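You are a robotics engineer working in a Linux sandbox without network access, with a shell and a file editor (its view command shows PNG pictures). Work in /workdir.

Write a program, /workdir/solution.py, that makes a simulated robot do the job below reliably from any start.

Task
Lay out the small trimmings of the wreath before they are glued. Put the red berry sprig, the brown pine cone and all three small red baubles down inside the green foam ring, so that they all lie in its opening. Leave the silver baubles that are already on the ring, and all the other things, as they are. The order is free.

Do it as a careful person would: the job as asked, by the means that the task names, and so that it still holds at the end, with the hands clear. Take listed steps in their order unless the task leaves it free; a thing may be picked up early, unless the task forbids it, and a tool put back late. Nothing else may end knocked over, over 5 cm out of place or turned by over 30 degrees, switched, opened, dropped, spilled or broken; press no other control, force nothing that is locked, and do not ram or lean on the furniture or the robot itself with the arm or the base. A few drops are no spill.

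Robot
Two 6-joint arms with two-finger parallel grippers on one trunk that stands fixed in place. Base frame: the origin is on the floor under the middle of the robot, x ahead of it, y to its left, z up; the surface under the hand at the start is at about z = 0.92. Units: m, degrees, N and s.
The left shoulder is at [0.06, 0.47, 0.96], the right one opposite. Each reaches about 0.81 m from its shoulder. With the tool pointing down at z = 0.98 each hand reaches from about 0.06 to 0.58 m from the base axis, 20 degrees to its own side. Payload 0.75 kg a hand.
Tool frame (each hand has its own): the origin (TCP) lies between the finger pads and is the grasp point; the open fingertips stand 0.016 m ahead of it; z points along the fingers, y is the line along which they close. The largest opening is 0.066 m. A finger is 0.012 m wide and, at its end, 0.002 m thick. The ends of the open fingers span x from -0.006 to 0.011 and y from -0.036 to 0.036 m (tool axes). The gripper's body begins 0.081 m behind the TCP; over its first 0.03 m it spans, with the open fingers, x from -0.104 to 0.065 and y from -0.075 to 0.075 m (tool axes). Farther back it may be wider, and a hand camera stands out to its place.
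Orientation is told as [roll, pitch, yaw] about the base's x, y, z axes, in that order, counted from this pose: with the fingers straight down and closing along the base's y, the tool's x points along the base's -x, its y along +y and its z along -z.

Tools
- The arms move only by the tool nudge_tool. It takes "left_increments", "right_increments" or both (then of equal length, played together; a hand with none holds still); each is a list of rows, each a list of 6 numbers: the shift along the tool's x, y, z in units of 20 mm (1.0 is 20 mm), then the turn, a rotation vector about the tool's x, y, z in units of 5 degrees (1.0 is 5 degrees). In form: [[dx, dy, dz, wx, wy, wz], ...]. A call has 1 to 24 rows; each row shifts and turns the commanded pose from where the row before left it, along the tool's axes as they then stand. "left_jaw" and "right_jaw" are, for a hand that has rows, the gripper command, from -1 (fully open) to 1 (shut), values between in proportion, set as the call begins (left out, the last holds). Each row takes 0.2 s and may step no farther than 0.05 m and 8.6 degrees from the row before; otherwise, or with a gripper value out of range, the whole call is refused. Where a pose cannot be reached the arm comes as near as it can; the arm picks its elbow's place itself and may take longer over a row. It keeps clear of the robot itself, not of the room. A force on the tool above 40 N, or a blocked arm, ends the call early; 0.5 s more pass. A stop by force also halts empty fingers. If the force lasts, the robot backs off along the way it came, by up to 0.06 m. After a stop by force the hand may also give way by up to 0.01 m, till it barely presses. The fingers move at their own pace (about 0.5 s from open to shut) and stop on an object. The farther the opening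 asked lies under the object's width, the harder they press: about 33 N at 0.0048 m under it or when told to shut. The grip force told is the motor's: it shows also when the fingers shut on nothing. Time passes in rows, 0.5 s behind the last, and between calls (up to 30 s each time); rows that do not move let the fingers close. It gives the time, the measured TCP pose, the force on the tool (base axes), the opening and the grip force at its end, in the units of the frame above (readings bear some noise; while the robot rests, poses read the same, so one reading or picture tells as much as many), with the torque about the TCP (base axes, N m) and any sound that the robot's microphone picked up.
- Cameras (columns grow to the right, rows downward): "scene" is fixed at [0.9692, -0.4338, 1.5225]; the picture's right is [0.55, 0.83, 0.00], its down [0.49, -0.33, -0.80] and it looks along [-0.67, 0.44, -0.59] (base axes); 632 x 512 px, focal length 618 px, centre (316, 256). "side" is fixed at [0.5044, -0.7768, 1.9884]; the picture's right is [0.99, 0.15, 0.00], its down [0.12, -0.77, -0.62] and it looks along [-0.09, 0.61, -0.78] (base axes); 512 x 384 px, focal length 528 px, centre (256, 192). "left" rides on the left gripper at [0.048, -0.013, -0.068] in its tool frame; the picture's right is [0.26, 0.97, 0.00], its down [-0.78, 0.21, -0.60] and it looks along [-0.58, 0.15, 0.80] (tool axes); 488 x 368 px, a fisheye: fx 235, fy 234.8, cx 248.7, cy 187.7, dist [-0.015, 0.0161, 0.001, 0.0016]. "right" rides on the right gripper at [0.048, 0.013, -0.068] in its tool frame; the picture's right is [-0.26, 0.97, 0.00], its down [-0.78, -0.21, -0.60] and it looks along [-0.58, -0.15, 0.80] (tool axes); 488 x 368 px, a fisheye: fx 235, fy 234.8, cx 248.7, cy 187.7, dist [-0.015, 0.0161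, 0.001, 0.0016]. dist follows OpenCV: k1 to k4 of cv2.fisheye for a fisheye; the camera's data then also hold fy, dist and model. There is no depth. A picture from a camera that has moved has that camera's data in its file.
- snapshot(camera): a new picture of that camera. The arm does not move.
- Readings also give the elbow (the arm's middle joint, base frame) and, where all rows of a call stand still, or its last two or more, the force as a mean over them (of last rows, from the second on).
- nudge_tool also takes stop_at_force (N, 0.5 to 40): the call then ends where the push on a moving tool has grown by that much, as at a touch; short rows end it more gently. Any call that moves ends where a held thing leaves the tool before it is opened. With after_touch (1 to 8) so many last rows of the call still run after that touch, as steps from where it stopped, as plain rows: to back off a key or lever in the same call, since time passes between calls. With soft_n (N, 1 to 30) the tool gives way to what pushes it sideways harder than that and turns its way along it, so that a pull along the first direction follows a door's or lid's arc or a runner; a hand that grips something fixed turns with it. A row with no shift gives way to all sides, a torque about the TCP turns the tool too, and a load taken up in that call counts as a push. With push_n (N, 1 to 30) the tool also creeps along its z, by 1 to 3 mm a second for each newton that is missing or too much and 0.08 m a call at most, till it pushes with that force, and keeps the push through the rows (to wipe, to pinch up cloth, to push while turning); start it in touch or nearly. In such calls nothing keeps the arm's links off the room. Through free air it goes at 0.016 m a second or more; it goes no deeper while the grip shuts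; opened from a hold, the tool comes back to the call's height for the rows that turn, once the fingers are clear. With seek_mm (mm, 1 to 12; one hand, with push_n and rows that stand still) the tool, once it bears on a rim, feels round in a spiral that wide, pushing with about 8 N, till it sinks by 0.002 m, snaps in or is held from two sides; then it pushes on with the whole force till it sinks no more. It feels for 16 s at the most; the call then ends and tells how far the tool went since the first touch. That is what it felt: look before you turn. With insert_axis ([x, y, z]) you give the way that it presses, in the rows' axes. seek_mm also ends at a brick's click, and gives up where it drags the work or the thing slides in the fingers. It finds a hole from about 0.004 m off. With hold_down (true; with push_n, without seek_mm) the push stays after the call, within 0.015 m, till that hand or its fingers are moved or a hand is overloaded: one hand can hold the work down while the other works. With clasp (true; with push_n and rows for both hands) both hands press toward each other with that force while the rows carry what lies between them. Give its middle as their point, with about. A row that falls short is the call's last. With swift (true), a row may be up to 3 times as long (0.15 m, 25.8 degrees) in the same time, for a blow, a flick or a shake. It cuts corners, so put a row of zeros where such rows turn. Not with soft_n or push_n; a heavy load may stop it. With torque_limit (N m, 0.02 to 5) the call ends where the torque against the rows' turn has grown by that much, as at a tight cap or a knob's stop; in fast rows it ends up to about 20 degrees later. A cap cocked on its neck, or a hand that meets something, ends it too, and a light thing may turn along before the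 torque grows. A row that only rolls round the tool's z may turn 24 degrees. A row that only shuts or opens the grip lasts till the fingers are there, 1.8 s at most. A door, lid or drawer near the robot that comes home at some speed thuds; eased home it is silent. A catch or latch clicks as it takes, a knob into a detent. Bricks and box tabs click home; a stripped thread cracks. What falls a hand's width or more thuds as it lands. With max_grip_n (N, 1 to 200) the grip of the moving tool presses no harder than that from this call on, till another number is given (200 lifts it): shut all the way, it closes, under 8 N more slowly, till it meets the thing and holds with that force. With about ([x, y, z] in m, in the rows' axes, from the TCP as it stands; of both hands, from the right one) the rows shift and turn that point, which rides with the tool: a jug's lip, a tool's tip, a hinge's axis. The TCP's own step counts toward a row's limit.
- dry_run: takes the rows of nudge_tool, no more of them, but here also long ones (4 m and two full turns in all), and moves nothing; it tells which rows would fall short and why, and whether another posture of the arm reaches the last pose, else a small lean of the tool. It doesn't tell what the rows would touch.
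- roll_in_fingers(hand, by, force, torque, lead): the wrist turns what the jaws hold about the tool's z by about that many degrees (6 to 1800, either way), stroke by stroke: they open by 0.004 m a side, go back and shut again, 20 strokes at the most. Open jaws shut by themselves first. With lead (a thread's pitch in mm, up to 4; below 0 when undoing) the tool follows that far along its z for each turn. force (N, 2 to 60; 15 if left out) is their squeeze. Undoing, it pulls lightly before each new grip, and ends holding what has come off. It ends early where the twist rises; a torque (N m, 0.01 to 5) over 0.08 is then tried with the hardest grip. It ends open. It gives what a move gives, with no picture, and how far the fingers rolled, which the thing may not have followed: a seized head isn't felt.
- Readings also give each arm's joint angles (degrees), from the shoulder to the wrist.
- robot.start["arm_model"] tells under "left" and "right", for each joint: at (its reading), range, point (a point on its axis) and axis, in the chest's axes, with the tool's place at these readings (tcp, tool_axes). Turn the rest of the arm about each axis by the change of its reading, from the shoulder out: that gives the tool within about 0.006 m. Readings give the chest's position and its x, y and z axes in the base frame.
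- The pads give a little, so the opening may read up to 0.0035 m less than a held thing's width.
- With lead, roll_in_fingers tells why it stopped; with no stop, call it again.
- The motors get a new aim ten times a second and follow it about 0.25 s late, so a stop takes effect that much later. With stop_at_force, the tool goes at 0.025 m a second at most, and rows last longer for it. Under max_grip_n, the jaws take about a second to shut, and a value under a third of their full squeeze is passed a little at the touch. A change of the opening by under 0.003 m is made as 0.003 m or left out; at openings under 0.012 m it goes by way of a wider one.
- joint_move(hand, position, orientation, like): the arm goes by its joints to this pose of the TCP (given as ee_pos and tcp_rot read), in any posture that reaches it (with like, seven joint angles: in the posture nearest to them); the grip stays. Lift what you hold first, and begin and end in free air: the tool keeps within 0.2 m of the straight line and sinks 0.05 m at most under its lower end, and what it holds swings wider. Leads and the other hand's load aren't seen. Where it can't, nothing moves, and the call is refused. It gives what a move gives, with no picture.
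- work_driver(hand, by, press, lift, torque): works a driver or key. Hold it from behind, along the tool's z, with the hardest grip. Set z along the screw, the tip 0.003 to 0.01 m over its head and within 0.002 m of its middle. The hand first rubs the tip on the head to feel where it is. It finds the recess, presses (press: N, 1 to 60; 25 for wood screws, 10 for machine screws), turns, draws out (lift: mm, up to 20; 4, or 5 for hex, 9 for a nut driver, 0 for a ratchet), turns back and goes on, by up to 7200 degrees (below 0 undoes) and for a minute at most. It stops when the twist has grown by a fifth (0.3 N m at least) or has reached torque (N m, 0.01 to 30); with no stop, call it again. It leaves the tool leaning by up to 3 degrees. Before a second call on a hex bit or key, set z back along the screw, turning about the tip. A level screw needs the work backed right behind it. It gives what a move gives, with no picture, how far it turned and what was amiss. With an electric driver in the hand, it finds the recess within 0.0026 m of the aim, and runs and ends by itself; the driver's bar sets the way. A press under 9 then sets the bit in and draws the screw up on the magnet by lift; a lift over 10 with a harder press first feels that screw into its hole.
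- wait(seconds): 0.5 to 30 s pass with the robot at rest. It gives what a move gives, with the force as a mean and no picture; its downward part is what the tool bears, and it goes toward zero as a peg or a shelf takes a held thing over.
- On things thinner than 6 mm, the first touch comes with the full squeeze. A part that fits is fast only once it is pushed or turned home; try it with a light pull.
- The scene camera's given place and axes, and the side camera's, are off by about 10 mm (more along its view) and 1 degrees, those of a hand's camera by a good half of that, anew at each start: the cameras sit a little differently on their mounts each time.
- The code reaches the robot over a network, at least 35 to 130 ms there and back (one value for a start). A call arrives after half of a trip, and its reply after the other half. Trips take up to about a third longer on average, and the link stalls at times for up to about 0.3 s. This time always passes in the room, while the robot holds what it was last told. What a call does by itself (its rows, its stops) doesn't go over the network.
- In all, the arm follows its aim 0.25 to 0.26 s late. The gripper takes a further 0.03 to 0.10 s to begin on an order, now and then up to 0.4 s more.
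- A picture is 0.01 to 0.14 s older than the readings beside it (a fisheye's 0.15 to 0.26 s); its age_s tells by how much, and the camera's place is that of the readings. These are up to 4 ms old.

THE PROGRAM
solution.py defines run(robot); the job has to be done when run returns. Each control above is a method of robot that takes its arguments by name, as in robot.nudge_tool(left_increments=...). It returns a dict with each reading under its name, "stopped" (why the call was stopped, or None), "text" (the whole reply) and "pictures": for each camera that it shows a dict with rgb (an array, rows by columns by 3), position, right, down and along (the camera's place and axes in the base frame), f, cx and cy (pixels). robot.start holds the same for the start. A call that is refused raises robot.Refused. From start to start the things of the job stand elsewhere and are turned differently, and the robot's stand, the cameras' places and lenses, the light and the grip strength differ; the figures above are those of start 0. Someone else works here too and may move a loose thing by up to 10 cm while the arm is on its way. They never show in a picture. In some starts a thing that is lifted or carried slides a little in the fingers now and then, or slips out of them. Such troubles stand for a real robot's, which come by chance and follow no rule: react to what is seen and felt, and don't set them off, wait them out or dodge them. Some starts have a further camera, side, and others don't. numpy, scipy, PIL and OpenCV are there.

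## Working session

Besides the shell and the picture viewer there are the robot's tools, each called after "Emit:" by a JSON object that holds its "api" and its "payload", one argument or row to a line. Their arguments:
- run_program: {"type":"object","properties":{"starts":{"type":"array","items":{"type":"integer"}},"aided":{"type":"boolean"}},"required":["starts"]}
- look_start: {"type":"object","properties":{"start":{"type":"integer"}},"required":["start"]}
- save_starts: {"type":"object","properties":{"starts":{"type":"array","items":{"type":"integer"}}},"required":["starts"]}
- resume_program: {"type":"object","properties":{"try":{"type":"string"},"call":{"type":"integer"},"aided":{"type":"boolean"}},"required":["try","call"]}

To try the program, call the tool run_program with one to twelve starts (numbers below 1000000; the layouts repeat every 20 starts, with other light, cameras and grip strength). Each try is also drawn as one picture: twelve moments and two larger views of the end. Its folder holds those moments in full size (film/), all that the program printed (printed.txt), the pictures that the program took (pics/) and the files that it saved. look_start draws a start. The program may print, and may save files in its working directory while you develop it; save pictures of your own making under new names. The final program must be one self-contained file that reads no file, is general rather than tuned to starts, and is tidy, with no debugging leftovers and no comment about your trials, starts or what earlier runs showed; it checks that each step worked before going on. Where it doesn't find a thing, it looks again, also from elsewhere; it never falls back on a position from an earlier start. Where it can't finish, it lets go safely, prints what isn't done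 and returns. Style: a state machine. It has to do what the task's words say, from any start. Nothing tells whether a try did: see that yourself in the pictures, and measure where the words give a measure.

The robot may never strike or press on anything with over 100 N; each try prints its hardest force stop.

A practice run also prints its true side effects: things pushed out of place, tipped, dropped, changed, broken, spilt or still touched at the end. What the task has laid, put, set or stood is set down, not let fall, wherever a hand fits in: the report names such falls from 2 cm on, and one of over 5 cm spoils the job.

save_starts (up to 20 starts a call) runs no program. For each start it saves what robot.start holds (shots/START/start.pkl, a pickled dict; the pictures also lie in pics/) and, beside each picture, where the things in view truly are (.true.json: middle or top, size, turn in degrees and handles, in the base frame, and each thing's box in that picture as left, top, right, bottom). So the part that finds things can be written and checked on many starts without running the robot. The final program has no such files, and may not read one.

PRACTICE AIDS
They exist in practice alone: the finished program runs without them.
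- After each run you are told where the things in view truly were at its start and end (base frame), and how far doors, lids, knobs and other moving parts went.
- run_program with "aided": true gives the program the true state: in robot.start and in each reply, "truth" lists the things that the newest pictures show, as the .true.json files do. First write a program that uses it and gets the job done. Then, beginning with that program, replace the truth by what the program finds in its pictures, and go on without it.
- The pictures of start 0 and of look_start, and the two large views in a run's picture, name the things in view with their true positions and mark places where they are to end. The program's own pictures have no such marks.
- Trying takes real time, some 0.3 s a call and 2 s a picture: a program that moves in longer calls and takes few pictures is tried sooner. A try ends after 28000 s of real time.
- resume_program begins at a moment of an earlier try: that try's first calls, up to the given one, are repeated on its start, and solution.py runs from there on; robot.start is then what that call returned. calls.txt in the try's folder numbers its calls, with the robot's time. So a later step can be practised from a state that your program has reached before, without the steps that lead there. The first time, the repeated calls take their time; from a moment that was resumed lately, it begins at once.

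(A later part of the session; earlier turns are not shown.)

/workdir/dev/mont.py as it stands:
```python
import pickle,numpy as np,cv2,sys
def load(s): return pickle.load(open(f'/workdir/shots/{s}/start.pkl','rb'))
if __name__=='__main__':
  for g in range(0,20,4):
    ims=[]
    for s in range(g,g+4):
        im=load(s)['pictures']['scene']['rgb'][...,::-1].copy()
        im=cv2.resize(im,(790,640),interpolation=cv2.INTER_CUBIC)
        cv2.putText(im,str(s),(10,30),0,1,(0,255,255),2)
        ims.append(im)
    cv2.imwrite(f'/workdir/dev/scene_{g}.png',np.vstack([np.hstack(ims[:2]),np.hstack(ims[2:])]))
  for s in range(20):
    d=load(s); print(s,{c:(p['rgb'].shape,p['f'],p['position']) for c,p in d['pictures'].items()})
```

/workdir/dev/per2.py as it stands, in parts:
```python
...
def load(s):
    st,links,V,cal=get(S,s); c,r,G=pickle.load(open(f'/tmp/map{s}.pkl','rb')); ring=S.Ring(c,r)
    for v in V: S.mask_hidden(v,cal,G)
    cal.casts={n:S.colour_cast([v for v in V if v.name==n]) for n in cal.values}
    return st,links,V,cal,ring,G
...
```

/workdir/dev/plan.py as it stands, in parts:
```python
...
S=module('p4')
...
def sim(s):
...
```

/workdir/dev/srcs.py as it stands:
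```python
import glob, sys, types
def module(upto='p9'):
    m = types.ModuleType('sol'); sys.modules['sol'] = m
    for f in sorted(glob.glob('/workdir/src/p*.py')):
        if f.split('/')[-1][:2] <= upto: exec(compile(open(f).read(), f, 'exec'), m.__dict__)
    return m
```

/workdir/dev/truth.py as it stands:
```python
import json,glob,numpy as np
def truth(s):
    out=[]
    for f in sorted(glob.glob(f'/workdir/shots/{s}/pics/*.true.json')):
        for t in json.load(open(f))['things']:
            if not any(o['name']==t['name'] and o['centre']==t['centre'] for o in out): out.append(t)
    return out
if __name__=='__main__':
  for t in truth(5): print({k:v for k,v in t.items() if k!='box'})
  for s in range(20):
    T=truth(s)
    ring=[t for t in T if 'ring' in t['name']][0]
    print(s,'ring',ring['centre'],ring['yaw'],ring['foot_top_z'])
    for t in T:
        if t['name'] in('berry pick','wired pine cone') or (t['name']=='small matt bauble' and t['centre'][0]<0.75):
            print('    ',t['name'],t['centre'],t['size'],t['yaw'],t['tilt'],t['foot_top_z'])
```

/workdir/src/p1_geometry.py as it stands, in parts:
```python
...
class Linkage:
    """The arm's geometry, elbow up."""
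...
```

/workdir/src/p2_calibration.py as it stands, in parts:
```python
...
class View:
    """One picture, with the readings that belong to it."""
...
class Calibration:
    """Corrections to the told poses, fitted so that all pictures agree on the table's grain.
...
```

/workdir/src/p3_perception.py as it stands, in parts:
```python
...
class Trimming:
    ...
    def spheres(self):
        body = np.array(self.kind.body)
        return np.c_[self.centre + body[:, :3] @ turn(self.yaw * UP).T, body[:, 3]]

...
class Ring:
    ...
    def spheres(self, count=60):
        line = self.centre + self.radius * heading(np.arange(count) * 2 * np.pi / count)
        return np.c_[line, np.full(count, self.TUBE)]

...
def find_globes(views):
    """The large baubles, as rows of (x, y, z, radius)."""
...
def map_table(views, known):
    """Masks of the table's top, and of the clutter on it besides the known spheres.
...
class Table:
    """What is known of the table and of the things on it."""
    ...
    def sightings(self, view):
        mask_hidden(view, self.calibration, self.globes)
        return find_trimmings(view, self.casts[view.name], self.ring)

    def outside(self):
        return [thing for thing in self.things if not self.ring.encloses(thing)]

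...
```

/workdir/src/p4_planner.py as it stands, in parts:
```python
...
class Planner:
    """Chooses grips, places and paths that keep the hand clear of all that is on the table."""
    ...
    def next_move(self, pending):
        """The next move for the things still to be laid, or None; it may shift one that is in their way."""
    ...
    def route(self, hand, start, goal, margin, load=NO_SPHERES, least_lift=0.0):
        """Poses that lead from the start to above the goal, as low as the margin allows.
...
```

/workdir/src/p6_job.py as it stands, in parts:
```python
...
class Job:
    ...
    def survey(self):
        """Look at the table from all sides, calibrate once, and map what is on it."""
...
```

Emit:
{"api": "run_program", "payload": {
  "starts": [30,31,35,36,39,23,20,32,33,27,25,38]
}}

```text
start 30: the program ran to its end; ended at 412 s after 168 calls; force stops 0; side effects: none; picture: runs/014_start30/film.png
truly, at the start (base frame, m): berry pick middle [0.441, 0.276, 0.932], turned 90.0 degrees; foam wreath ring middle [0.497, 0.008, 0.936], turned 90.0 degrees; wired pine cone middle [0.479, -0.282, 0.942], turned 164.0 degrees; small matt bauble middle [0.37, -0.21, 0.941], turned 90.0 degrees; small matt bauble middle [0.4, 0.21, 0.941], turned 90.0 degrees; small matt bauble middle [0.572, -0.217, 0.941], turned -176.0 degrees; large matt bauble middle [0.408, -0.071, 0.982], turned -6.0 degrees; large matt bauble middle [0.596, 0.127, 0.995], turned 51.0 degrees; hot glue stick middle [0.592, 0.232, 0.923], turned -85.0 degrees; large matt bauble middle [0.441, -0.451, 0.978], turned 90.0 degrees; hot glue stick middle [0.579, 0.274, 0.923], turned -92.0 degrees; hooked medium shiny bauble middle [0.644, -0.116,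 0.958], turned -168.0 degrees; hot glue stick middle [0.616, 0.218, 0.923], turned -84.0 degrees
truly, at the end (base frame, m): berry pick middle [0.537, 0.048, 0.932], turned -3.0 degrees; foam wreath ring middle [0.497, 0.008, 0.936], turned 90.0 degrees; wired pine cone middle [0.574, -0.009, 0.942], turned -122.0 degrees; small matt bauble middle [0.46, 0.096, 0.941], turned 90.0 degrees; small matt bauble middle [0.446, 0.026, 0.941], turned 0.0 degrees; small matt bauble middle [0.532, -0.085, 0.941], turned -100.0 degrees; large matt bauble middle [0.441, -0.451, 0.978], turned 90.0 degrees; large shiny bauble middle [0.441, -0.56, 0.978], turned -155.0 degrees; medium matt bauble middle [0.55, -0.452, 0.97], turned 74.0 degrees; large glitter bauble middle [0.441, -0.668, 0.978], turned -41.0 degrees; divided bauble box middle [0.495, -0.56, 0.945], turned 90.0 degrees; medium shiny gold bauble middle [0.55, -0.56, 0.97], turned -172.0 degrees; large matt bauble middle [0.408, -0.071, 0.982], turned -6.0 degrees
truly, parts that move: bauble hook turns from -118 (shut) to 118 (open) degrees: 118 at the start, 118 to 118 on the way, 118 at the end; bauble hook turns from -118 (shut) to 118 (open) degrees: 118 at the start, 118 to 118 on the way, 118 at the end; bauble hook turns from -118 (shut) to 118 (open) degrees: 118 at the start, 82.1 to 118 on the way, 82.1 at the end
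Done: all five trimmings lie inside the ring.

start 31: the program ran to its end; ended at 409 s after 171 calls; force stops 0; side effects: none; picture: runs/014_start31/film.png
truly, at the start (base frame, m): berry pick middle [0.368, 0.238, 0.932], turned -167.0 degrees; foam wreath ring middle [0.447, -0.042, 0.936], turned 90.0 degrees; wired pine cone middle [0.536, -0.282, 0.942], turned -169.0 degrees; small matt bauble middle [0.32, -0.26, 0.941], turned 90.0 degrees; small matt bauble middle [0.35, 0.16, 0.941], turned 90.0 degrees; small matt bauble middle [0.623, -0.29, 0.941], turned -109.0 degrees; large matt bauble middle [0.358, -0.121, 0.982], turned -6.0 degrees; large matt bauble middle [0.546, 0.077, 0.995], turned 51.0 degrees; hooked medium shiny bauble middle [0.594, -0.166, 0.958], turned -168.0 degrees; hot glue stick middle [0.542, 0.182, 0.923], turned -85.0 degrees; hot glue stick middle [0.529, 0.224, 0.923], turned -92.0 degrees; hot glue stick middle [0.566, 0.168, 0.923], turned -84.0 degrees; large matt bauble middle [0.391, -0.501, 0.978], turned 90.0 degrees; medium matt bauble middle [0.5, -0.502, 0.97], turned 74.0 degrees
truly, at the end (base frame, m): berry pick middle [0.428, 0.036, 0.932], turned 2.0 degrees; foam wreath ring middle [0.447, -0.042, 0.936], turned 90.0 degrees; wired pine cone middle [0.469, -0.022, 0.942], turned -90.0 degrees; small matt bauble middle [0.529, -0.07, 0.941], turned 60.0 degrees; small matt bauble middle [0.373, -0.023, 0.941], turned 31.0 degrees; small matt bauble middle [0.484, -0.107, 0.941], turned -34.0 degrees; large matt bauble middle [0.391, -0.501, 0.978], turned 90.0 degrees; large shiny bauble middle [0.391, -0.61, 0.978], turned -155.0 degrees; medium matt bauble middle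 [0.5, -0.502, 0.97], turned 74.0 degrees; large matt bauble middle [0.358, -0.121, 0.982], turned -6.0 degrees; divided bauble box middle [0.445, -0.61, 0.945], turned 90.0 degrees; medium shiny gold bauble middle [0.5, -0.61, 0.97], turned -172.0 degrees; large glitter bauble middle [0.391, -0.718, 0.978], turned -41.0 degrees; hot glue stick middle [0.529, 0.224, 0.923], turned -92.0 degrees
truly, parts that move: bauble hook turns from -118 (shut) to 118 (open) degrees: 118 at the start, 118 to 118 on the way, 118 at the end; bauble hook turns from -118 (shut) to 118 (open) degrees: 118 at the start, 118 to 118 on the way, 118 at the end; bauble hook turns from -118 (shut) to 118 (open) degrees: 118 at the start, 118 to 118 on the way, 118 at the end
Done: all five trimmings lie inside the ring.

start 35: the program ran to its end; ended at 398 s after 161 calls; force stops 0; side effects: none; picture: runs/014_start35/film.png
truly, at the start (base frame, m): berry pick middle [0.394, 0.227, 0.932], turned -178.0 degrees; foam wreath ring middle [0.447, -0.042, 0.936], turned 90.0 degrees; wired pine cone middle [0.403, -0.324, 0.942], turned 131.0 degrees; small matt bauble middle [0.32, -0.26, 0.941], turned 90.0 degrees; small matt bauble middle [0.35, 0.16, 0.941], turned 90.0 degrees; small matt bauble middle [0.482, -0.36, 0.941], turned 36.0 degrees; large matt bauble middle [0.358, -0.121, 0.982], turned -6.0 degrees; large matt bauble middle [0.391, -0.501, 0.978], turned 90.0 degrees; hooked medium shiny bauble middle [0.594, -0.166, 0.958], turned -168.0 degrees; medium matt bauble middle [0.5, -0.502, 0.97], turned 74.0 degrees; hot glue stick middle [0.529, 0.224, 0.923], turned -92.0 degrees; large matt bauble middle [0.546, 0.077, 0.995], turned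 51.0 degrees; hot glue stick middle [0.542, 0.182, 0.923], turned -85.0 degrees; large shiny bauble middle [0.391, -0.61, 0.978], turned -155.0 degrees
truly, at the end (base frame, m): berry pick middle [0.422, 0.037, 0.932], turned -168.0 degrees; foam wreath ring middle [0.447, -0.042, 0.936], turned 90.0 degrees; wired pine cone middle [0.512, -0.078, 0.942], turned -150.0 degrees; small matt bauble middle [0.495, -0.002, 0.941], turned 120.0 degrees; small matt bauble middle [0.376, -0.026, 0.941], turned 30.0 degrees; small matt bauble middle [0.484, -0.134, 0.941], turned -39.0 degrees; large matt bauble middle [0.391, -0.501, 0.978], turned 90.0 degrees; large shiny bauble middle [0.391, -0.61, 0.978], turned -155.0 degrees; medium matt bauble middle [0.5, -0.502, 0.97], turned 74.0 degrees; large matt bauble middle [0.358, -0.121, 0.982], turned -6.0 degrees; divided bauble box middle [0.445, -0.61, 0.945], turned 90.0 degrees; medium shiny gold bauble middle [0.5, -0.61, 0.97], turned -172.0 degrees; large glitter bauble middle [0.391, -0.718, 0.978], turned -41.0 degrees; hot glue stick middle [0.529, 0.224, 0.923], turned -92.0 degrees
truly, parts that move: bauble hook turns from -118 (shut) to 118 (open) degrees: 118 at the start, 118 to 118 on the way, 118 at the end; bauble hook turns from -118 (shut) to 118 (open) degrees: 118 at the start, 118 to 118 on the way, 118 at the end; bauble hook turns from -118 (shut) to 118 (open) degrees: 118 at the start, 118 to 118 on the way, 118 at the end; bauble hook turns from -118 (shut) to 118 (open) degrees: 118 at the start, 118 to 118 on the way, 118 at the end
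Done: all five trimmings lie inside the ring.

start 36: the program ran to its end; ended at 395 s after 164 calls; force stops 0; side effects: none; picture: runs/014_start36/film.png
truly, at the start (base frame, m): berry pick middle [0.391, 0.226, 0.932], turned 90.0 degrees; foam wreath ring middle [0.447, -0.042, 0.936], turned 90.0 degrees; wired pine cone middle [0.445, -0.287, 0.942], turned -20.0 degrees; small matt bauble middle [0.32, -0.26, 0.941], turned 90.0 degrees; small matt bauble middle [0.444, 0.244, 0.941], turned -175.0 degrees; small matt bauble middle [0.414, -0.358, 0.941], turned -13.0 degrees; large matt bauble middle [0.358, -0.121, 0.982], turned -6.0 degrees; large matt bauble middle [0.546, 0.078, 0.995], turned 51.0 degrees; hooked medium shiny bauble middle [0.594, -0.166, 0.958], turned -168.0 degrees; hot glue stick middle [0.542, 0.182, 0.923], turned -85.0 degrees; large matt bauble middle [0.391, -0.501, 0.978], turned 90.0 degrees; hot glue stick middle [0.529, 0.224, 0.923], turned -92.0 degrees; hot glue stick middle [0.566, 0.168, 0.923], turned -84.0 degrees; medium matt bauble middle [0.5, -0.501, 0.97], turned 74.0 degrees
truly, at the end (base frame, m): berry pick middle [0.377, -0.028, 0.932], turned -63.0 degrees; foam wreath ring middle [0.447, -0.042, 0.936], turned 90.0 degrees; wired pine cone middle [0.518, -0.043, 0.942], turned 28.0 degrees; small matt bauble middle [0.496, -0.118, 0.941], turned -180.0 degrees; small matt bauble middle [0.426, 0.037, 0.941], turned 140.0 degrees; small matt bauble middle [0.486, 0.026, 0.941], turned 32.0 degrees; large matt bauble middle [0.391, -0.501, 0.978], turned 90.0 degrees; large shiny bauble middle [0.391, -0.61, 0.978], turned -155.0 degrees; medium matt bauble middle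 [0.5, -0.501, 0.97], turned 74.0 degrees; large matt bauble middle [0.358, -0.121, 0.982], turned -6.0 degrees; divided bauble box middle [0.445, -0.61, 0.945], turned 90.0 degrees; medium shiny gold bauble middle [0.5, -0.61, 0.97], turned -172.0 degrees; large glitter bauble middle [0.391, -0.718, 0.978], turned -41.0 degrees; hot glue stick middle [0.529, 0.224, 0.923], turned -92.0 degrees
truly, parts that move: bauble hook turns from -118 (shut) to 118 (open) degrees: 118 at the start, 118 to 118 on the way, 118 at the end; bauble hook turns from -118 (shut) to 118 (open) degrees: 118 at the start, 118 to 118 on the way, 118 at the end; bauble hook turns from -118 (shut) to 118 (open) degrees: 118 at the start, 118 to 118 on the way, 118 at the end
Done: all five trimmings lie inside the ring.

start 39: the program ran to its end; ended at 412 s after 171 calls; force stops 0; side effects: none; picture: runs/014_start39/film.png
truly, at the start (base frame, m): berry pick middle [0.374, 0.232, 0.932], turned 14.0 degrees; foam wreath ring middle [0.447, -0.042, 0.936], turned 90.0 degrees; wired pine cone middle [0.375, -0.353, 0.942], turned 122.0 degrees; small matt bauble middle [0.32, -0.26, 0.941], turned 90.0 degrees; small matt bauble middle [0.35, 0.16, 0.941], turned 90.0 degrees; small matt bauble middle [0.492, -0.327, 0.941], turned 36.0 degrees; large matt bauble middle [0.358, -0.121, 0.982], turned -6.0 degrees; large matt bauble middle [0.391, -0.501, 0.978], turned 90.0 degrees; medium matt bauble middle [0.5, -0.501, 0.97], turned 74.0 degrees; hooked medium shiny bauble middle [0.594, -0.166, 0.958], turned -168.0 degrees; large shiny bauble middle [0.391, -0.61, 0.978], turned -155.0 degrees; hot glue stick middle [0.529, 0.224, 0.923],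 turned -92.0 degrees; divided bauble box middle [0.445, -0.61, 0.945], turned 90.0 degrees; small shiny bauble middle [0.637, -0.431, 0.948], turned 90.0 degrees; medium shiny gold bauble middle [0.5, -0.61, 0.97], turned -172.0 degrees; small shiny bauble middle [0.633, -0.466, 0.948], turned 135.0 degrees
truly, at the end (base frame, m): berry pick middle [0.376, 0.004, 0.932], turned 60.0 degrees; foam wreath ring middle [0.447, -0.042, 0.936], turned 90.0 degrees; wired pine cone middle [0.505, -0.068, 0.942], turned -158.0 degrees; small matt bauble middle [0.504, 0.01, 0.941], turned 120.0 degrees; small matt bauble middle [0.431, 0.032, 0.941], turned -45.0 degrees; small matt bauble middle [0.481, -0.125, 0.941], turned 156.0 degrees; large matt bauble middle [0.391, -0.501, 0.978], turned 90.0 degrees; large shiny bauble middle [0.391, -0.61, 0.978], turned -155.0 degrees; medium matt bauble middle [0.5, -0.501, 0.97], turned 74.0 degrees; large matt bauble middle [0.358, -0.121, 0.982], turned -6.0 degrees; divided bauble box middle [0.445, -0.61, 0.945], turned 90.0 degrees; medium shiny gold bauble middle [0.5, -0.61, 0.97], turned -172.0 degrees; large glitter bauble middle [0.391, -0.718, 0.978], turned -41.0 degrees; hot glue stick middle [0.529, 0.224, 0.923], turned -92.0 degrees
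truly, parts that move: bauble hook turns from -118 (shut) to 118 (open) degrees: 118 at the start, 118 to 118 on the way, 118 at the end; bauble hook turns from -118 (shut) to 118 (open) degrees: 118 at the start, 118 to 118 on the way, 118 at the end; bauble hook turns from -118 (shut) to 118 (open) degrees: 118 at the start, 82.1 to 118 on the way, 118 at the end
Done: all five trimmings lie inside the ring.

start 23: the program ran to its end; ended at 411 s after 163 calls; force stops 0; side effects: none; picture: runs/014_start23/film.png
truly, at the start (base frame, m): berry pick middle [0.385, 0.243, 0.932], turned 152.0 degrees; foam wreath ring middle [0.447, -0.042, 0.936], turned 90.0 degrees; wired pine cone middle [0.393, -0.304, 0.942], turned -10.0 degrees; small matt bauble middle [0.32, -0.26, 0.941], turned 90.0 degrees; small matt bauble middle [0.35, 0.16, 0.941], turned 90.0 degrees; small matt bauble middle [0.606, -0.333, 0.941], turned 118.0 degrees; large matt bauble middle [0.358, -0.121, 0.982], turned -6.0 degrees; large matt bauble middle [0.546, 0.077, 0.995], turned 51.0 degrees; hooked medium shiny bauble middle [0.594, -0.166, 0.958], turned -168.0 degrees; hot glue stick middle [0.542, 0.182, 0.923], turned -85.0 degrees; hot glue stick middle [0.529, 0.224, 0.923], turned -92.0 degrees; hot glue stick middle [0.566, 0.168, 0.923], turned -84.0 degrees; large matt bauble middle [0.391, -0.501, 0.978], turned 90.0 degrees; medium matt bauble middle [0.5, -0.502, 0.97], turned 74.0 degrees
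truly, at the end (base frame, m): berry pick middle [0.415, -0.004, 0.932], turned 75.0 degrees; foam wreath ring middle [0.447, -0.042, 0.936], turned 90.0 degrees; wired pine cone middle [0.522, -0.052, 0.94], turned 41.0 degrees; small matt bauble middle [0.486, -0.133, 0.941], turned -90.0 degrees; small matt bauble middle [0.377, 0.026, 0.941], turned 90.0 degrees; small matt bauble middle [0.472, 0.036, 0.941], turned 162.0 degrees; large matt bauble middle [0.391, -0.501, 0.978], turned 90.0 degrees; large shiny bauble middle [0.391, -0.61, 0.978], turned -155.0 degrees; medium matt bauble middle [0.5, -0.502, 0.97], turned 74.0 degrees; large matt bauble middle [0.358, -0.121, 0.982], turned -6.0 degrees; divided bauble box middle [0.445, -0.61, 0.945], turned 90.0 degrees; medium shiny gold bauble middle [0.5, -0.61, 0.97], turned -172.0 degrees; large glitter bauble middle [0.391, -0.718, 0.978], turned -41.0 degrees; hot glue stick middle [0.529, 0.224, 0.923], turned -92.0 degrees
truly, parts that move: bauble hook turns from -118 (shut) to 118 (open) degrees: 118 at the start, 118 to 118 on the way, 118 at the end; bauble hook turns from -118 (shut) to 118 (open) degrees: 118 at the start, 118 to 118 on the way, 118 at the end; bauble hook turns from -118 (shut) to 118 (open) degrees: 118 at the start, 118 to 118 on the way, 118 at the end
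Done: all five trimmings lie inside the ring.

start 20: the program ran to its end; ended at 434 s after 170 calls; force stops 0; side effects: none; picture: runs/014_start20/film.png
truly, at the start (base frame, m): berry pick middle [0.444, 0.296, 0.932], turned 141.0 degrees; foam wreath ring middle [0.497, 0.008, 0.936], turned 90.0 degrees; wired pine cone middle [0.46, -0.301, 0.942], turned 130.0 degrees; small matt bauble middle [0.37, -0.21, 0.941], turned 90.0 degrees; small matt bauble middle [0.4, 0.21, 0.941], turned 90.0 degrees; small matt bauble middle [0.535, -0.285, 0.941], turned 8.0 degrees; large matt bauble middle [0.408, -0.071, 0.982], turned -6.0 degrees; large matt bauble middle [0.596, 0.127, 0.995], turned 51.0 degrees; large matt bauble middle [0.441, -0.451, 0.978], turned 90.0 degrees; hot glue stick middle [0.592, 0.232, 0.923], turned -85.0 degrees; hot glue stick middle [0.579, 0.274, 0.923], turned -92.0 degrees; hooked medium shiny bauble middle [0.644, -0.116, 0.958], turned -168.0 degrees; hot glue stick middle [0.616, 0.218, 0.923], turned -84.0 degrees
truly, at the end (base frame, m): berry pick middle [0.491, 0.085, 0.932], turned -177.0 degrees; foam wreath ring middle [0.497, 0.008, 0.936], turned 90.0 degrees; wired pine cone middle [0.558, -0.068, 0.942], turned -133.0 degrees; small matt bauble middle [0.396, 0.035, 0.941], turned 46.0 degrees; small matt bauble middle [0.457, 0.037, 0.941], turned 45.0 degrees; small matt bauble middle [0.577, 0.012, 0.941], turned 143.0 degrees; large matt bauble middle [0.441, -0.451, 0.978], turned 90.0 degrees; large shiny bauble middle [0.441, -0.56, 0.978], turned -155.0 degrees; medium matt bauble middle [0.55, -0.452, 0.97], turned 74.0 degrees; divided bauble box middle [0.495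, -0.56, 0.945], turned 90.0 degrees; large glitter bauble middle [0.441, -0.668, 0.978], turned -41.0 degrees; medium shiny gold bauble middle [0.55, -0.56, 0.97], turned -172.0 degrees; large matt bauble middle [0.408, -0.071, 0.982], turned -6.0 degrees
truly, parts that move: bauble hook turns from -118 (shut) to 118 (open) degrees: 118 at the start, 118 to 118 on the way, 118 at the end; bauble hook turns from -118 (shut) to 118 (open) degrees: 118 at the start, 118 to 118 on the way, 118 at the end; bauble hook turns from -118 (shut) to 118 (open) degrees: 118 at the start, 118 to 118 on the way, 118 at the end
Done: all five trimmings lie inside the ring.

start 32: the program ran to its end; ended at 428 s after 170 calls; force stops 0; side effects: none; picture: runs/014_start32/film.png
truly, at the start (base frame, m): berry pick middle [0.447, 0.299, 0.932], turned -150.0 degrees; foam wreath ring middle [0.497, 0.008, 0.936], turned 90.0 degrees; wired pine cone middle [0.531, -0.248, 0.942], turned -134.0 degrees; small matt bauble middle [0.37, -0.21, 0.941], turned 90.0 degrees; small matt bauble middle [0.4, 0.21, 0.941], turned 90.0 degrees; small matt bauble middle [0.507, -0.346, 0.941], turned -153.0 degrees; large matt bauble middle [0.408, -0.071, 0.982], turned -6.0 degrees; large matt bauble middle [0.596, 0.127, 0.995], turned 51.0 degrees; large matt bauble middle [0.441, -0.451, 0.978], turned 90.0 degrees; hot glue stick middle [0.592, 0.232, 0.923], turned -85.0 degrees; hooked medium shiny bauble middle [0.644, -0.116, 0.958], turned -168.0 degrees; hot glue stick middle [0.579, 0.274, 0.923], turned -92.0 degrees; hot glue stick middle [0.616, 0.218, 0.923], turned -84.0 degrees
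truly, at the end (base frame, m): berry pick middle [0.472, 0.023, 0.932], turned 108.0 degrees; foam wreath ring middle [0.497, 0.008, 0.936], turned 90.0 degrees; wired pine cone middle [0.578, -0.017, 0.942], turned -107.0 degrees; small matt bauble middle [0.493, 0.086, 0.941], turned 76.0 degrees; small matt bauble middle [0.412, 0.069, 0.941], turned 90.0 degrees; small matt bauble middle [0.522, -0.093, 0.941], turned -5.0 degrees; large matt bauble middle [0.441, -0.451, 0.978], turned 90.0 degrees; large shiny bauble middle [0.441, -0.56, 0.978], turned -155.0 degrees; medium matt bauble middle [0.55, -0.452, 0.97], turned 74.0 degrees; divided bauble box middle [0.495, -0.56, 0.945], turned 90.0 degrees; large glitter bauble middle [0.441, -0.668, 0.978], turned -41.0 degrees; medium shiny gold bauble middle [0.55, -0.56, 0.97], turned -172.0 degrees; large matt bauble middle [0.408, -0.071, 0.982], turned -6.0 degrees
truly, parts that move: bauble hook turns from -118 (shut) to 118 (open) degrees: 118 at the start, 118 to 118 on the way, 118 at the end; bauble hook turns from -118 (shut) to 118 (open) degrees: 118 at the start, 118 to 118 on the way, 118 at the end; bauble hook turns from -118 (shut) to 118 (open) degrees: 118 at the start, 82.1 to 118 on the way, 118 at the end
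Done: all five trimmings lie inside the ring.

start 33: the program ran to its end; ended at 742 s after 277 calls; force stops 0; side effects: none; picture: runs/014_start33/film.png
truly, at the start (base frame, m): berry pick middle [0.391, 0.376, 0.932], turned 90.0 degrees; foam wreath ring middle [0.447, 0.108, 0.936], turned 90.0 degrees; wired pine cone middle [0.416, -0.144, 0.942], turned 41.0 degrees; small matt bauble middle [0.32, -0.11, 0.941], turned 90.0 degrees; small matt bauble middle [0.444, 0.381, 0.941], turned 174.0 degrees; small matt bauble middle [0.56, -0.185, 0.941], turned 4.0 degrees; large matt bauble middle [0.358, 0.029, 0.982], turned -6.0 degrees; large matt bauble middle [0.546, 0.228, 0.995], turned 51.0 degrees; large matt bauble middle [0.391, -0.351, 0.978], turned 90.0 degrees; hot glue stick middle [0.542, 0.332, 0.923], turned -85.0 degrees; hooked medium shiny bauble middle [0.594, -0.016, 0.958], turned -168.0 degrees; hot glue stick middle [0.529, 0.374, 0.923], turned -92.0 degrees; hot glue stick middle [0.566, 0.318, 0.923], turned -84.0 degrees; medium matt bauble middle [0.5, -0.351, 0.97], turned 74.0 degrees; large shiny bauble middle [0.391, -0.46, 0.978], turned -155.0 degrees
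truly, at the end (base frame, m): berry pick middle [0.441, 0.137, 0.932], turned 45.0 degrees; foam wreath ring middle [0.448, 0.114, 0.936], turned 90.0 degrees; wired pine cone middle [0.504, 0.101, 0.94], turned 60.0 degrees; small matt bauble middle [0.422, 0.19, 0.935], turned -167.0 degrees; small matt bauble middle [0.355, 0.125, 0.941], turned 84.0 degrees; small matt bauble middle [0.473, 0.021, 0.941], turned 79.0 degrees; large shiny bauble middle [0.391, -0.46, 0.978], turned -155.0 degrees; large matt bauble middle [0.391, -0.351, 0.978], turned 90.0 degrees; large glitter bauble middle [0.391, -0.568, 0.978], turned -41.0 degrees; divided bauble box middle [0.445, -0.46, 0.945], turned 90.0 degrees; medium shiny gold bauble middle [0.5, -0.46, 0.97], turned -172.0 degrees; medium matt bauble middle [0.5, -0.351, 0.97], turned 74.0 degrees; medium glitter bauble middle [0.5, -0.568, 0.97], turned -57.0 degrees; hot glue stick middle [0.529, 0.374, 0.923], turned -92.0 degrees; large matt bauble middle [0.549, 0.234, 0.995], turned 47.0 degrees; hot glue stick middle [0.542, 0.332, 0.923], turned -85.0 degrees
truly, parts that move: bauble hook turns from -118 (shut) to 118 (open) degrees: 118 at the start, 65.2 to 118 on the way, 118 at the end; bauble hook turns from -118 (shut) to 118 (open) degrees: 118 at the start, 118 to 118 on the way, 118 at the end; bauble hook turns from -118 (shut) to 118 (open) degrees: 118 at the start, 118 to 118 on the way, 118 at the end
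Done: all five trimmings lie inside the ring.
A red bauble left the fingers on the way.

start 27: the program ran to its end; ended at 426 s after 182 calls; force stops 0; side effects: none; picture: runs/014_start27/film.png
truly, at the start (base frame, m): berry pick middle [0.441, 0.326, 0.932], turned 90.0 degrees; foam wreath ring middle [0.497, 0.058, 0.936], turned 90.0 degrees; wired pine cone middle [0.476, -0.18, 0.942], turned -37.0 degrees; small matt bauble middle [0.37, -0.16, 0.941], turned 90.0 degrees; small matt bauble middle [0.4, 0.26, 0.941], turned 90.0 degrees; small matt bauble middle [0.643, -0.222, 0.941], turned -40.0 degrees; large matt bauble middle [0.408, -0.021, 0.982], turned -6.0 degrees; large matt bauble middle [0.596, 0.177, 0.995], turned 51.0 degrees; large matt bauble middle [0.441, -0.401, 0.978], turned 90.0 degrees; hooked medium shiny bauble middle [0.644, -0.066, 0.958], turned -168.0 degrees; hot glue stick middle [0.592, 0.282, 0.923], turned -85.0 degrees; hot glue stick middle [0.579, 0.324, 0.923], turned -92.0 degrees; hot glue stick middle [0.616, 0.268, 0.923], turned -84.0 degrees
truly, at the end (base frame, m): berry pick middle [0.492, 0.136, 0.932], turned 167.0 degrees; foam wreath ring middle [0.497, 0.058, 0.936], turned 90.0 degrees; wired pine cone middle [0.581, 0.034, 0.942], turned 27.0 degrees; small matt bauble middle [0.487, 0.064, 0.941], turned 45.0 degrees; small matt bauble middle [0.415, 0.096, 0.941], turned 30.0 degrees; small matt bauble middle [0.523, -0.032, 0.941], turned 35.0 degrees; large matt bauble middle [0.441, -0.401, 0.978], turned 90.0 degrees; large shiny bauble middle [0.441, -0.51, 0.978], turned -155.0 degrees; large glitter bauble middle [0.441, -0.618, 0.978], turned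 -41.0 degrees; divided bauble box middle [0.495, -0.51, 0.945], turned 90.0 degrees; medium matt bauble middle [0.55, -0.402, 0.97], turned 74.0 degrees; medium shiny gold bauble middle [0.55, -0.51, 0.97], turned -172.0 degrees
truly, parts that move: bauble hook turns from -118 (shut) to 118 (open) degrees: 118 at the start, 118 to 118 on the way, 118 at the end; bauble hook turns from -118 (shut) to 118 (open) degrees: 118 at the start, 118 to 118 on the way, 118 at the end; bauble hook turns from -118 (shut) to 118 (open) degrees: 118 at the start, 118 to 118 on the way, 118 at the end; bauble hook turns from -118 (shut) to 118 (open) degrees: 82.1 at the start, 82.1 to 82.1 on the way, 82.1 at the end
Done: all five trimmings lie inside the ring.

start 25: the program did not end by itself; ended at 240 s after 95 calls; force stops 0; side effects: none; picture: runs/014_start25/film.png
truly, at the start (base frame, m): berry pick middle [0.387, 0.441, 0.932], turned -179.0 degrees; foam wreath ring middle [0.447, 0.158, 0.936], turned 90.0 degrees; wired pine cone middle [0.342, -0.182, 0.942], turned 134.0 degrees; small matt bauble middle [0.32, -0.06, 0.941], turned 90.0 degrees; small matt bauble middle [0.377, 0.376, 0.941], turned -125.0 degrees; small matt bauble middle [0.471, -0.198, 0.941], turned -171.0 degrees; large matt bauble middle [0.358, 0.079, 0.982], turned -6.0 degrees; large glitter bauble middle [0.391, -0.518, 0.978], turned -41.0 degrees; large shiny bauble middle [0.391, -0.41, 0.978], turned -155.0 degrees; large matt bauble middle [0.391, -0.301, 0.978], turned 90.0 degrees; divided bauble box middle [0.445, -0.41, 0.945], turned 90.0 degrees; medium glitter bauble middle [0.5, -0.519, 0.97], turned -57.0 degrees; medium shiny gold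 bauble middle [0.5, -0.41, 0.97], turned -172.0 degrees; large matt bauble middle [0.546, 0.277, 0.995], turned 51.0 degrees; medium matt bauble middle [0.5, -0.302, 0.97], turned 74.0 degrees; hot glue stick middle [0.598, -0.478, 0.923], turned 4.0 degrees
truly, at the end (base frame, m): berry pick middle [0.387, 0.441, 0.932], turned -179.0 degrees; foam wreath ring middle [0.447, 0.158, 0.936], turned 90.0 degrees; wired pine cone middle [0.442, -0.098, 0.942], turned -61.0 degrees; small matt bauble middle [0.32, -0.06, 0.941], turned 90.0 degrees; small matt bauble middle [0.377, 0.376, 0.941], turned -125.0 degrees; small matt bauble middle [0.401, 0.155, 0.941], turned 83.0 degrees; bauble hook middle [0.403, -0.301, 1.025], turned to 118.0 degrees (shut -118.0, open 118.0); large matt bauble middle [0.391, -0.301, 0.978], turned 90.0 degrees; bauble hook middle [0.512, -0.305, 1.009], turned to 118.0 degrees (shut -118.0, open 118.0); large matt bauble middle [0.358, 0.079, 0.982], turned -6.0 degrees; medium matt bauble middle [0.5, -0.302, 0.97], turned 74.0 degrees; hooked medium shiny bauble middle [0.594, 0.034, 0.958], turned -168.0 degrees; small shiny bauble middle [0.637, -0.231, 0.948], turned 90.0 degrees; large shiny bauble middle [0.391, -0.41, 0.978], turned -155.0 degrees; small shiny bauble middle [0.633, -0.266, 0.948], turned 135.0 degrees; small bowl middle [0.645, -0.25, 0.943], turned 90.0 degrees
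truly, parts that move: bauble hook turns from -118 (shut) to 118 (open) degrees: 65.2 at the start, 65.2 to 118 on the way, 118 at the end; bauble hook turns from -118 (shut) to 118 (open) degrees: 118 at the start, 118 to 118 on the way, 118 at the end; bauble hook turns from -118 (shut) to 118 (open) degrees: 118 at the start, 118 to 118 on the way, 118 at the end; bauble hook turns from -118 (shut) to 118 (open) degrees: 65.2 at the start, 65.2 to 65.2 on the way, 65.2 at the end

start 38: the program ran to its end; ended at 488 s after 210 calls; force stops 0; side effects: none; picture: runs/014_start38/film.png
truly, at the start (base frame, m): berry pick middle [0.441, 0.326, 0.932], turned 90.0 degrees; foam wreath ring middle [0.497, 0.058, 0.936], turned 90.0 degrees; wired pine cone middle [0.496, -0.186, 0.942], turned 146.0 degrees; small matt bauble middle [0.37, -0.16, 0.941], turned 90.0 degrees; small matt bauble middle [0.385, 0.343, 0.941], turned 93.0 degrees; small matt bauble middle [0.544, -0.292, 0.941], turned 69.0 degrees; large matt bauble middle [0.408, -0.021, 0.982], turned -6.0 degrees; large matt bauble middle [0.441, -0.401, 0.978], turned 90.0 degrees; large matt bauble middle [0.596, 0.177, 0.995], turned 51.0 degrees; hooked medium shiny bauble middle [0.644, -0.066, 0.958], turned -168.0 degrees; hot glue stick middle [0.592, 0.282, 0.923], turned -85.0 degrees; medium matt bauble middle [0.55, -0.402, 0.97], turned 74.0 degrees; hot glue stick middle [0.579, 0.324, 0.923], turned -92.0 degrees
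truly, at the end (base frame, m): berry pick middle [0.489, 0.138, 0.932], turned 0.0 degrees; foam wreath ring middle [0.497, 0.058, 0.936], turned 90.0 degrees; wired pine cone middle [0.55, 0.009, 0.942], turned -137.0 degrees; small matt bauble middle [0.535, 0.103, 0.941], turned 105.0 degrees; small matt bauble middle [0.414, 0.101, 0.941], turned 63.0 degrees; small matt bauble middle [0.475, 0.067, 0.941], turned 8.0 degrees; large matt bauble middle [0.441, -0.401, 0.978], turned 90.0 degrees; large shiny bauble middle [0.441, -0.51, 0.978], turned -155.0 degrees; large glitter bauble middle [0.441, -0.618, 0.978], turned -41.0 degrees; divided bauble box middle [0.495, -0.51, 0.945], turned 90.0 degrees; medium matt bauble middle [0.55, -0.402, 0.97], turned 74.0 degrees; medium shiny gold bauble middle [0.55, -0.51, 0.97], turned -172.0 degrees; medium glitter bauble middle [0.55, -0.619, 0.97], turned -57.0 degrees
truly, parts that move: bauble hook turns from -118 (shut) to 118 (open) degrees: 118 at the start, 118 to 118 on the way, 118 at the end; bauble hook turns from -118 (shut) to 118 (open) degrees: 118 at the start, 118 to 118 on the way, 118 at the end; bauble hook turns from -118 (shut) to 118 (open) degrees: 118 at the start, 65.2 to 118 on the way, 118 at the end; bauble hook turns from -118 (shut) to 118 (open) degrees: 82.1 at the start, 82.1 to 82.1 on the way, 82.1 at the end; bauble hook turns from -118 (shut) to 118 (open) degrees: 65.2 at the start, 65.2 to 65.2 on the way, 65.2 at the end; bauble hook turns from -118 (shut) to 118 (open) degrees: 118 at the start, 118 to 118 on the way, 118 at the end
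Done: all five trimmings lie inside the ring.
```

```bash
cd /workdir; python3 dev/sm.py 014_start{30,31,35,36,39,23,20,32,33,27,25,38}; ls -la runs/014_start25; cat runs/014_start25/printed.txt; tail -4 runs/014_start25/calls.txt; tail -8 runs/014_start25/debug.txt; free -m
```

```text
start30 SUR@0 fold rrrpb | Rr 37,-21>46,10 t38/0 c0.58 w33 h85 fold | Rp 49,-29>58,-0 t44/0 c0.43 w38 h61 fold | Rr 57,-22>53,-8 t26/15 c0.43 w33(3.7,0.1,1.9) h53 | Lr 40,21>45,2 t19/15 c0.19 w33 h61 | Lb 44,27>53,5 t26/180 c0.38 w25 h133 fold SUR@339 rrrpb
start31 SUR@0 fold rrrpb | Rr 32,-26>53,-7 t26/0 c0.08 w33 h53 | Lr 35,16>38,-2 t26/0 c0.07 w33 h53 | Lb 38,24>43,4 t11/180 c0.07 w24 h109 | Rr 62,-29>49,-11 t11/-60 c0.29 w33(1.5,1.3,-4.7) h60 | Rp 55,-28>47,-1 t19/15 c0.21 w38(0.4,-1.8,-3.9) h69 fold SUR@339 rrrpb
start35 SUR@0 rrrpb | Lr 35,16>38,-2 t26/0 c0.07 w33 h52 | Rr 32,-26>50,-0 t32/0 c0.10 w33 h53 | Lb 40,23>43,4 t19/0 c0.06 w24 h61 | Rr 48,-36>49,-13 t11/180 c0.20 w33 h53 | Rp 41,-33>52,-7 t19/0 c0.09 w37 h69 SUR@325 rrrpb
start36 SUR@0 fold rrrpb | Rr 41,-36>49,2 t32/0 c0.19 w33 h69 | Rp 43,-28>51,-5 t19/0 c0.09 w38 h61 | Rr 32,-26>50,-12 t11/15 c0.11 w33 h53 | Lr 44,24>43,4 t11/-15 c0.04 w33 h53 | Lb 39,22>38,-2 t19/0 c0.20 w25 h101 SUR@323 rrrpb
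start39 SUR@0 rrrpb | Rr 31,-26>50,1 t32/0 c0.12 w33 h61 | Rr 48,-32>47,-12 t11/0 c0.09 w32 h53 | Rp 37,-36>51,-6 t19/0 c0.07 w38 h61 | Lr 34,16>43,4 t11/180 c0.28 w32 h53 fold | Lb 36,23>37,-0 t11/180 c0.06 w25 h61 fold SUR@341 rrrpb
start23 SUR@0 fold rrrpb | Rr 61,-33>47,4 t32/0 c0.13 w33 h84 | Lb 39,24>41,-1 t19/0 c0.11 w25 h61 | Lr 35,16>38,2 t0/0 c0.03 w32 h53 | Rr 32,-26>49,-13 t11/-15 c0.15 w32 h53 | Rp 38,-30>52,-7 t19/0 c0.06 w38 h61 placedT(-8,10,12)n5 SUR@340 rrrpb
start20 SUR@0 fold rrrpb | Lb 46,29>50,8 t26/0 c0.07 w24 h109 | Lr 41,21>46,4 t19/0 c0.06 w31 h53 | Rr 38,-21>40,4 t26/-15 c0.80 w33 h133 fold | Rr 54,-28>58,1 t44/0 c0.63 w31 h53 fold | Rp 47,-31>57,-6 t26/15 c0.64 w39 h61 fold SUR@360 rrrpb
start32 SUR@0 fold rrrpb | Rr 37,-21>50,8 t44/0 c0.47 w33 h93 fold | Lr 40,20>41,6 t0/0 c0.08 w33 h53 | Lb 45,29>47,1 t19/0 c0.13 w24 h77 | Rp 54,-24>58,-1 t38/15 c0.48 w41 h61 fold | Rr 50,-35>52,-10 t19/15 c0.61 w33 h53 SUR@358 rrrpb
start33 SUR@0 fold rrrpb | Rp 41,-15>51,8 t44/-15 c1.37 w40 h61 fold placedT(-10,7,9)n5 | Rr 56,-18>47,2 t32/15 c0.63 w33 h53 fold | Lr 32,-11>46,19 t32/0 c0.21 w33 h116 STOP(slip) HIT@224 REC@224 SUR@232 rrrpb | Lr 45,38>37,12 t19/15 c0.14 w33 h53 placedT(-7,6,0)n5 | Lb 39,37>41,17 t0/0 c0.06 w24 h61 placedT(0,7,-2)n5 SUR@411 rrrpb SUR@459 rrrpb | Lb 41,18>44,13 t11/0 c0.27 w25 h60 | Lr 48,22>43,19 t26/-30 c3.14 w33 h124 SUR@670 rrrpb
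start27 SUR@0 rrrpb | Rr 37,-16>34,-15 t0/0 c0.27 w30 h37 | Lr 34,-15>49,6 t44/0 c0.29 w31 h116 | Rp 46,-18>57,2 t44/-15 c1.07 w39 h61 fold | Rr 64,-23>52,-4 t32/15 c0.74 w33 h53 | Lr 40,26>41,10 t11/30 c0.16 w33 h53 | Lb 44,32>50,13 t26/0 c0.12 w25 h109 SUR@353 rrrpb
start25 SUR@0 rrrpb | Rr 47,-20>42,-10 t11/180 c0.02 w33 h37 | Lr 42,-10>40,16 t32/0 c0.35 w33 fold h60 | Rp 35,-19>44,-9 t11/15 c0.08 w38 h37
start38 SUR@0 rrrpb | Rr 37,-16>34,-16 t0/0 c0.27 w32 h37 | Lr 34,-16>53,10 t44/0 c0.47 w33 h124 | Rp 50,-20>56,1 t38/-15 c0.72 w40 h61 open(-0.3,-0.6,-4.6) fold | Rr 54,-30>34,-16 t11/180 c0.28 w33 h37 | Lr 34,-16>47,6 t44/0 c0.37 w33 h109 | Lr 39,34>41,10 t11/15 c0.05 w33 h53 | Lb 44,32>49,13 t19/180 c0.11 w24 h125 SUR@415 rrrpb
total 1552
drwxr-xr-x  4 agent agent    4096 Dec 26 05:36 .
drwxr-xr-x 57 agent agent    4096 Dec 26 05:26 ..
-rw-r--r--  1 agent agent    1989 Jan  1  1970 calls.txt
-rw-r--r--  1 agent agent    4352 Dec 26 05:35 debug.txt
drwxr-xr-x  2 agent agent    4096 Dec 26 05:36 film
-rw-r--r--  1 agent agent 1470280 Jan  1  1970 film.png
drwxr-xr-x  2 agent agent    4096 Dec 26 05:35 pics
-rw-r--r--  1 agent agent       0 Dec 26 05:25 printed.txt
-rw-r--r--  1 agent agent   87086 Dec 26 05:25 solution.py
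92 233.1 s nudge_tool
93 234.8 s nudge_tool
94 239.5 s nudge_tool
95 239.6 s snapshot
      carry  err   0.9  -0.5  -1.3 lag  -0   1   2 lead  0.3 F 24 z  -7 s 44 w 38.7 10N 
226 SET_DOWN
      try    err   0.9   1.1  -1.5 lag  -1   0  10 lead  1.3 F 16 z   4 s 54 w 38.7 10N 
      try    err   0.5  -0.4   0.1 lag  -2   1   9 lead  1.3 F  2 z  -2 s 58 w 38.7 10N 
229 RELEASE
      open   err   0.0  -0.7   0.2 lag  -1   1   9 lead  1.3 F  5 z  -3 s 58 w 52.6 0N 
      placed True [-1.  2.] 13 5
240 CHOOSE
               total        used        free      shared  buff/cache   available
Mem:            3984         371        3101          13         736        3613
Swap:              0           0           0
```

```bash
cd /workdir/dev && cat > /tmp/m.py <<'E'
import sys,tracemalloc,time,resource; sys.path.insert(0,'/workdir/dev')
import plan; from plan import *
print('base rss',resource.getrusage(0).ru_maxrss//1024)
tracemalloc.start()
for name in ('pose_cost','spots','layout','route','picks','moves'):
    def wrap_(f,name=name):
        def g(*a,**k):
            b=tracemalloc.get_traced_memory()[0]; 
            if name in('pose_cost','layout','moves'): tracemalloc.reset_peak()
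            r=f(*a,**k); P[name]=max(P.get(name,0),tracemalloc.get_traced_memory()[1]-b); return r
        return g
    setattr(S.Planner,name,wrap_(getattr(S.Planner,name)))
for s in (5,1):
    P={}; sim(s); print({k:v>>20 for k,v in P.items()})
print('rss',resource.getrusage(0).ru_maxrss//1024)
E
python3 /tmp/m.py | cut -c1-200; cat > /tmp/m2.py <<'E'
import sys,tracemalloc,time,resource; sys.path.insert(0,'/workdir/dev')
import retable,pickle; from retable import S
log=pickle.load(open('/workdir/runs/014_start38/log.pkl','rb')); st=log[0][2]
links={h:S.Linkage(st,h) for h in S.HANDS}; V=[]; rep=st
for n,k,r,_ in log[1:]:
    if not n.endswith('SURVEY'): break
    if n.startswith('snap'): V.append(S.View(k['camera'],r['pictures'][k['camera']],rep,links))
    else: rep=r
print(len(V),'rss',resource.getrusage(0).ru_maxrss//1024); tracemalloc.start()
cal=S.Calibration(links,[*[n for n in st['pictures'] if n not in S.HANDS],*S.HANDS])
def T(n,f):
    tracemalloc.reset_peak(); t=time.process_time(); r=f(); print(n,[x>>20 for x in tracemalloc.get_traced_memory()],'%.1fs'%(time.process_time()-t)); return r
T('survey',lambda:cal.survey(V)); t=T('table',lambda:S.Table(V,cal))
T('globes',lambda:S.find_globes(V)); T('sight',lambda:[t.sightings(v) for v in V]); T('map',lambda:S.map_table(V,t.fixtures))
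P=S.Planner(links,t,{h:[] for h in S.HANDS},3); m=T('plan',lambda:P.next_move(t.outside())); T('route',lambda:P.route(m.hand,m.pick,m.place,.02,m.thing.spheres()*[0,0,0,1],.036))
E
python3 /tmp/m2.py
```

```text
base rss 107
5 20s Rr(-3,-26) t11/180 c0.02 [34/86/53 s50 > 75/53/59 s36] | Lr | Lr | Rp(-10,-23) t11/15 c0.09 [28/99/99 s99 > 48/50/99 s99] | Lp | Lr | Lb
{'pose_cost': 491, 'picks': 2, 'spots': 503, 'moves': 7, 'layout': 6}
1 7s Rr | Rr | Rp | Lr | Lb
{'pose_cost': 297, 'picks': 2, 'spots': 309, 'moves': 7, 'layout': 6}
rss 1527
10 rss 172
survey [0, 392] 12.8s
table [4, 99] 26.5s
globes [4, 82] 15.0s
sight [4, 69] 8.1s
map [5, 103] 3.3s
plan [86, 302] 6.0s
route [86, 88] 0.1s
```

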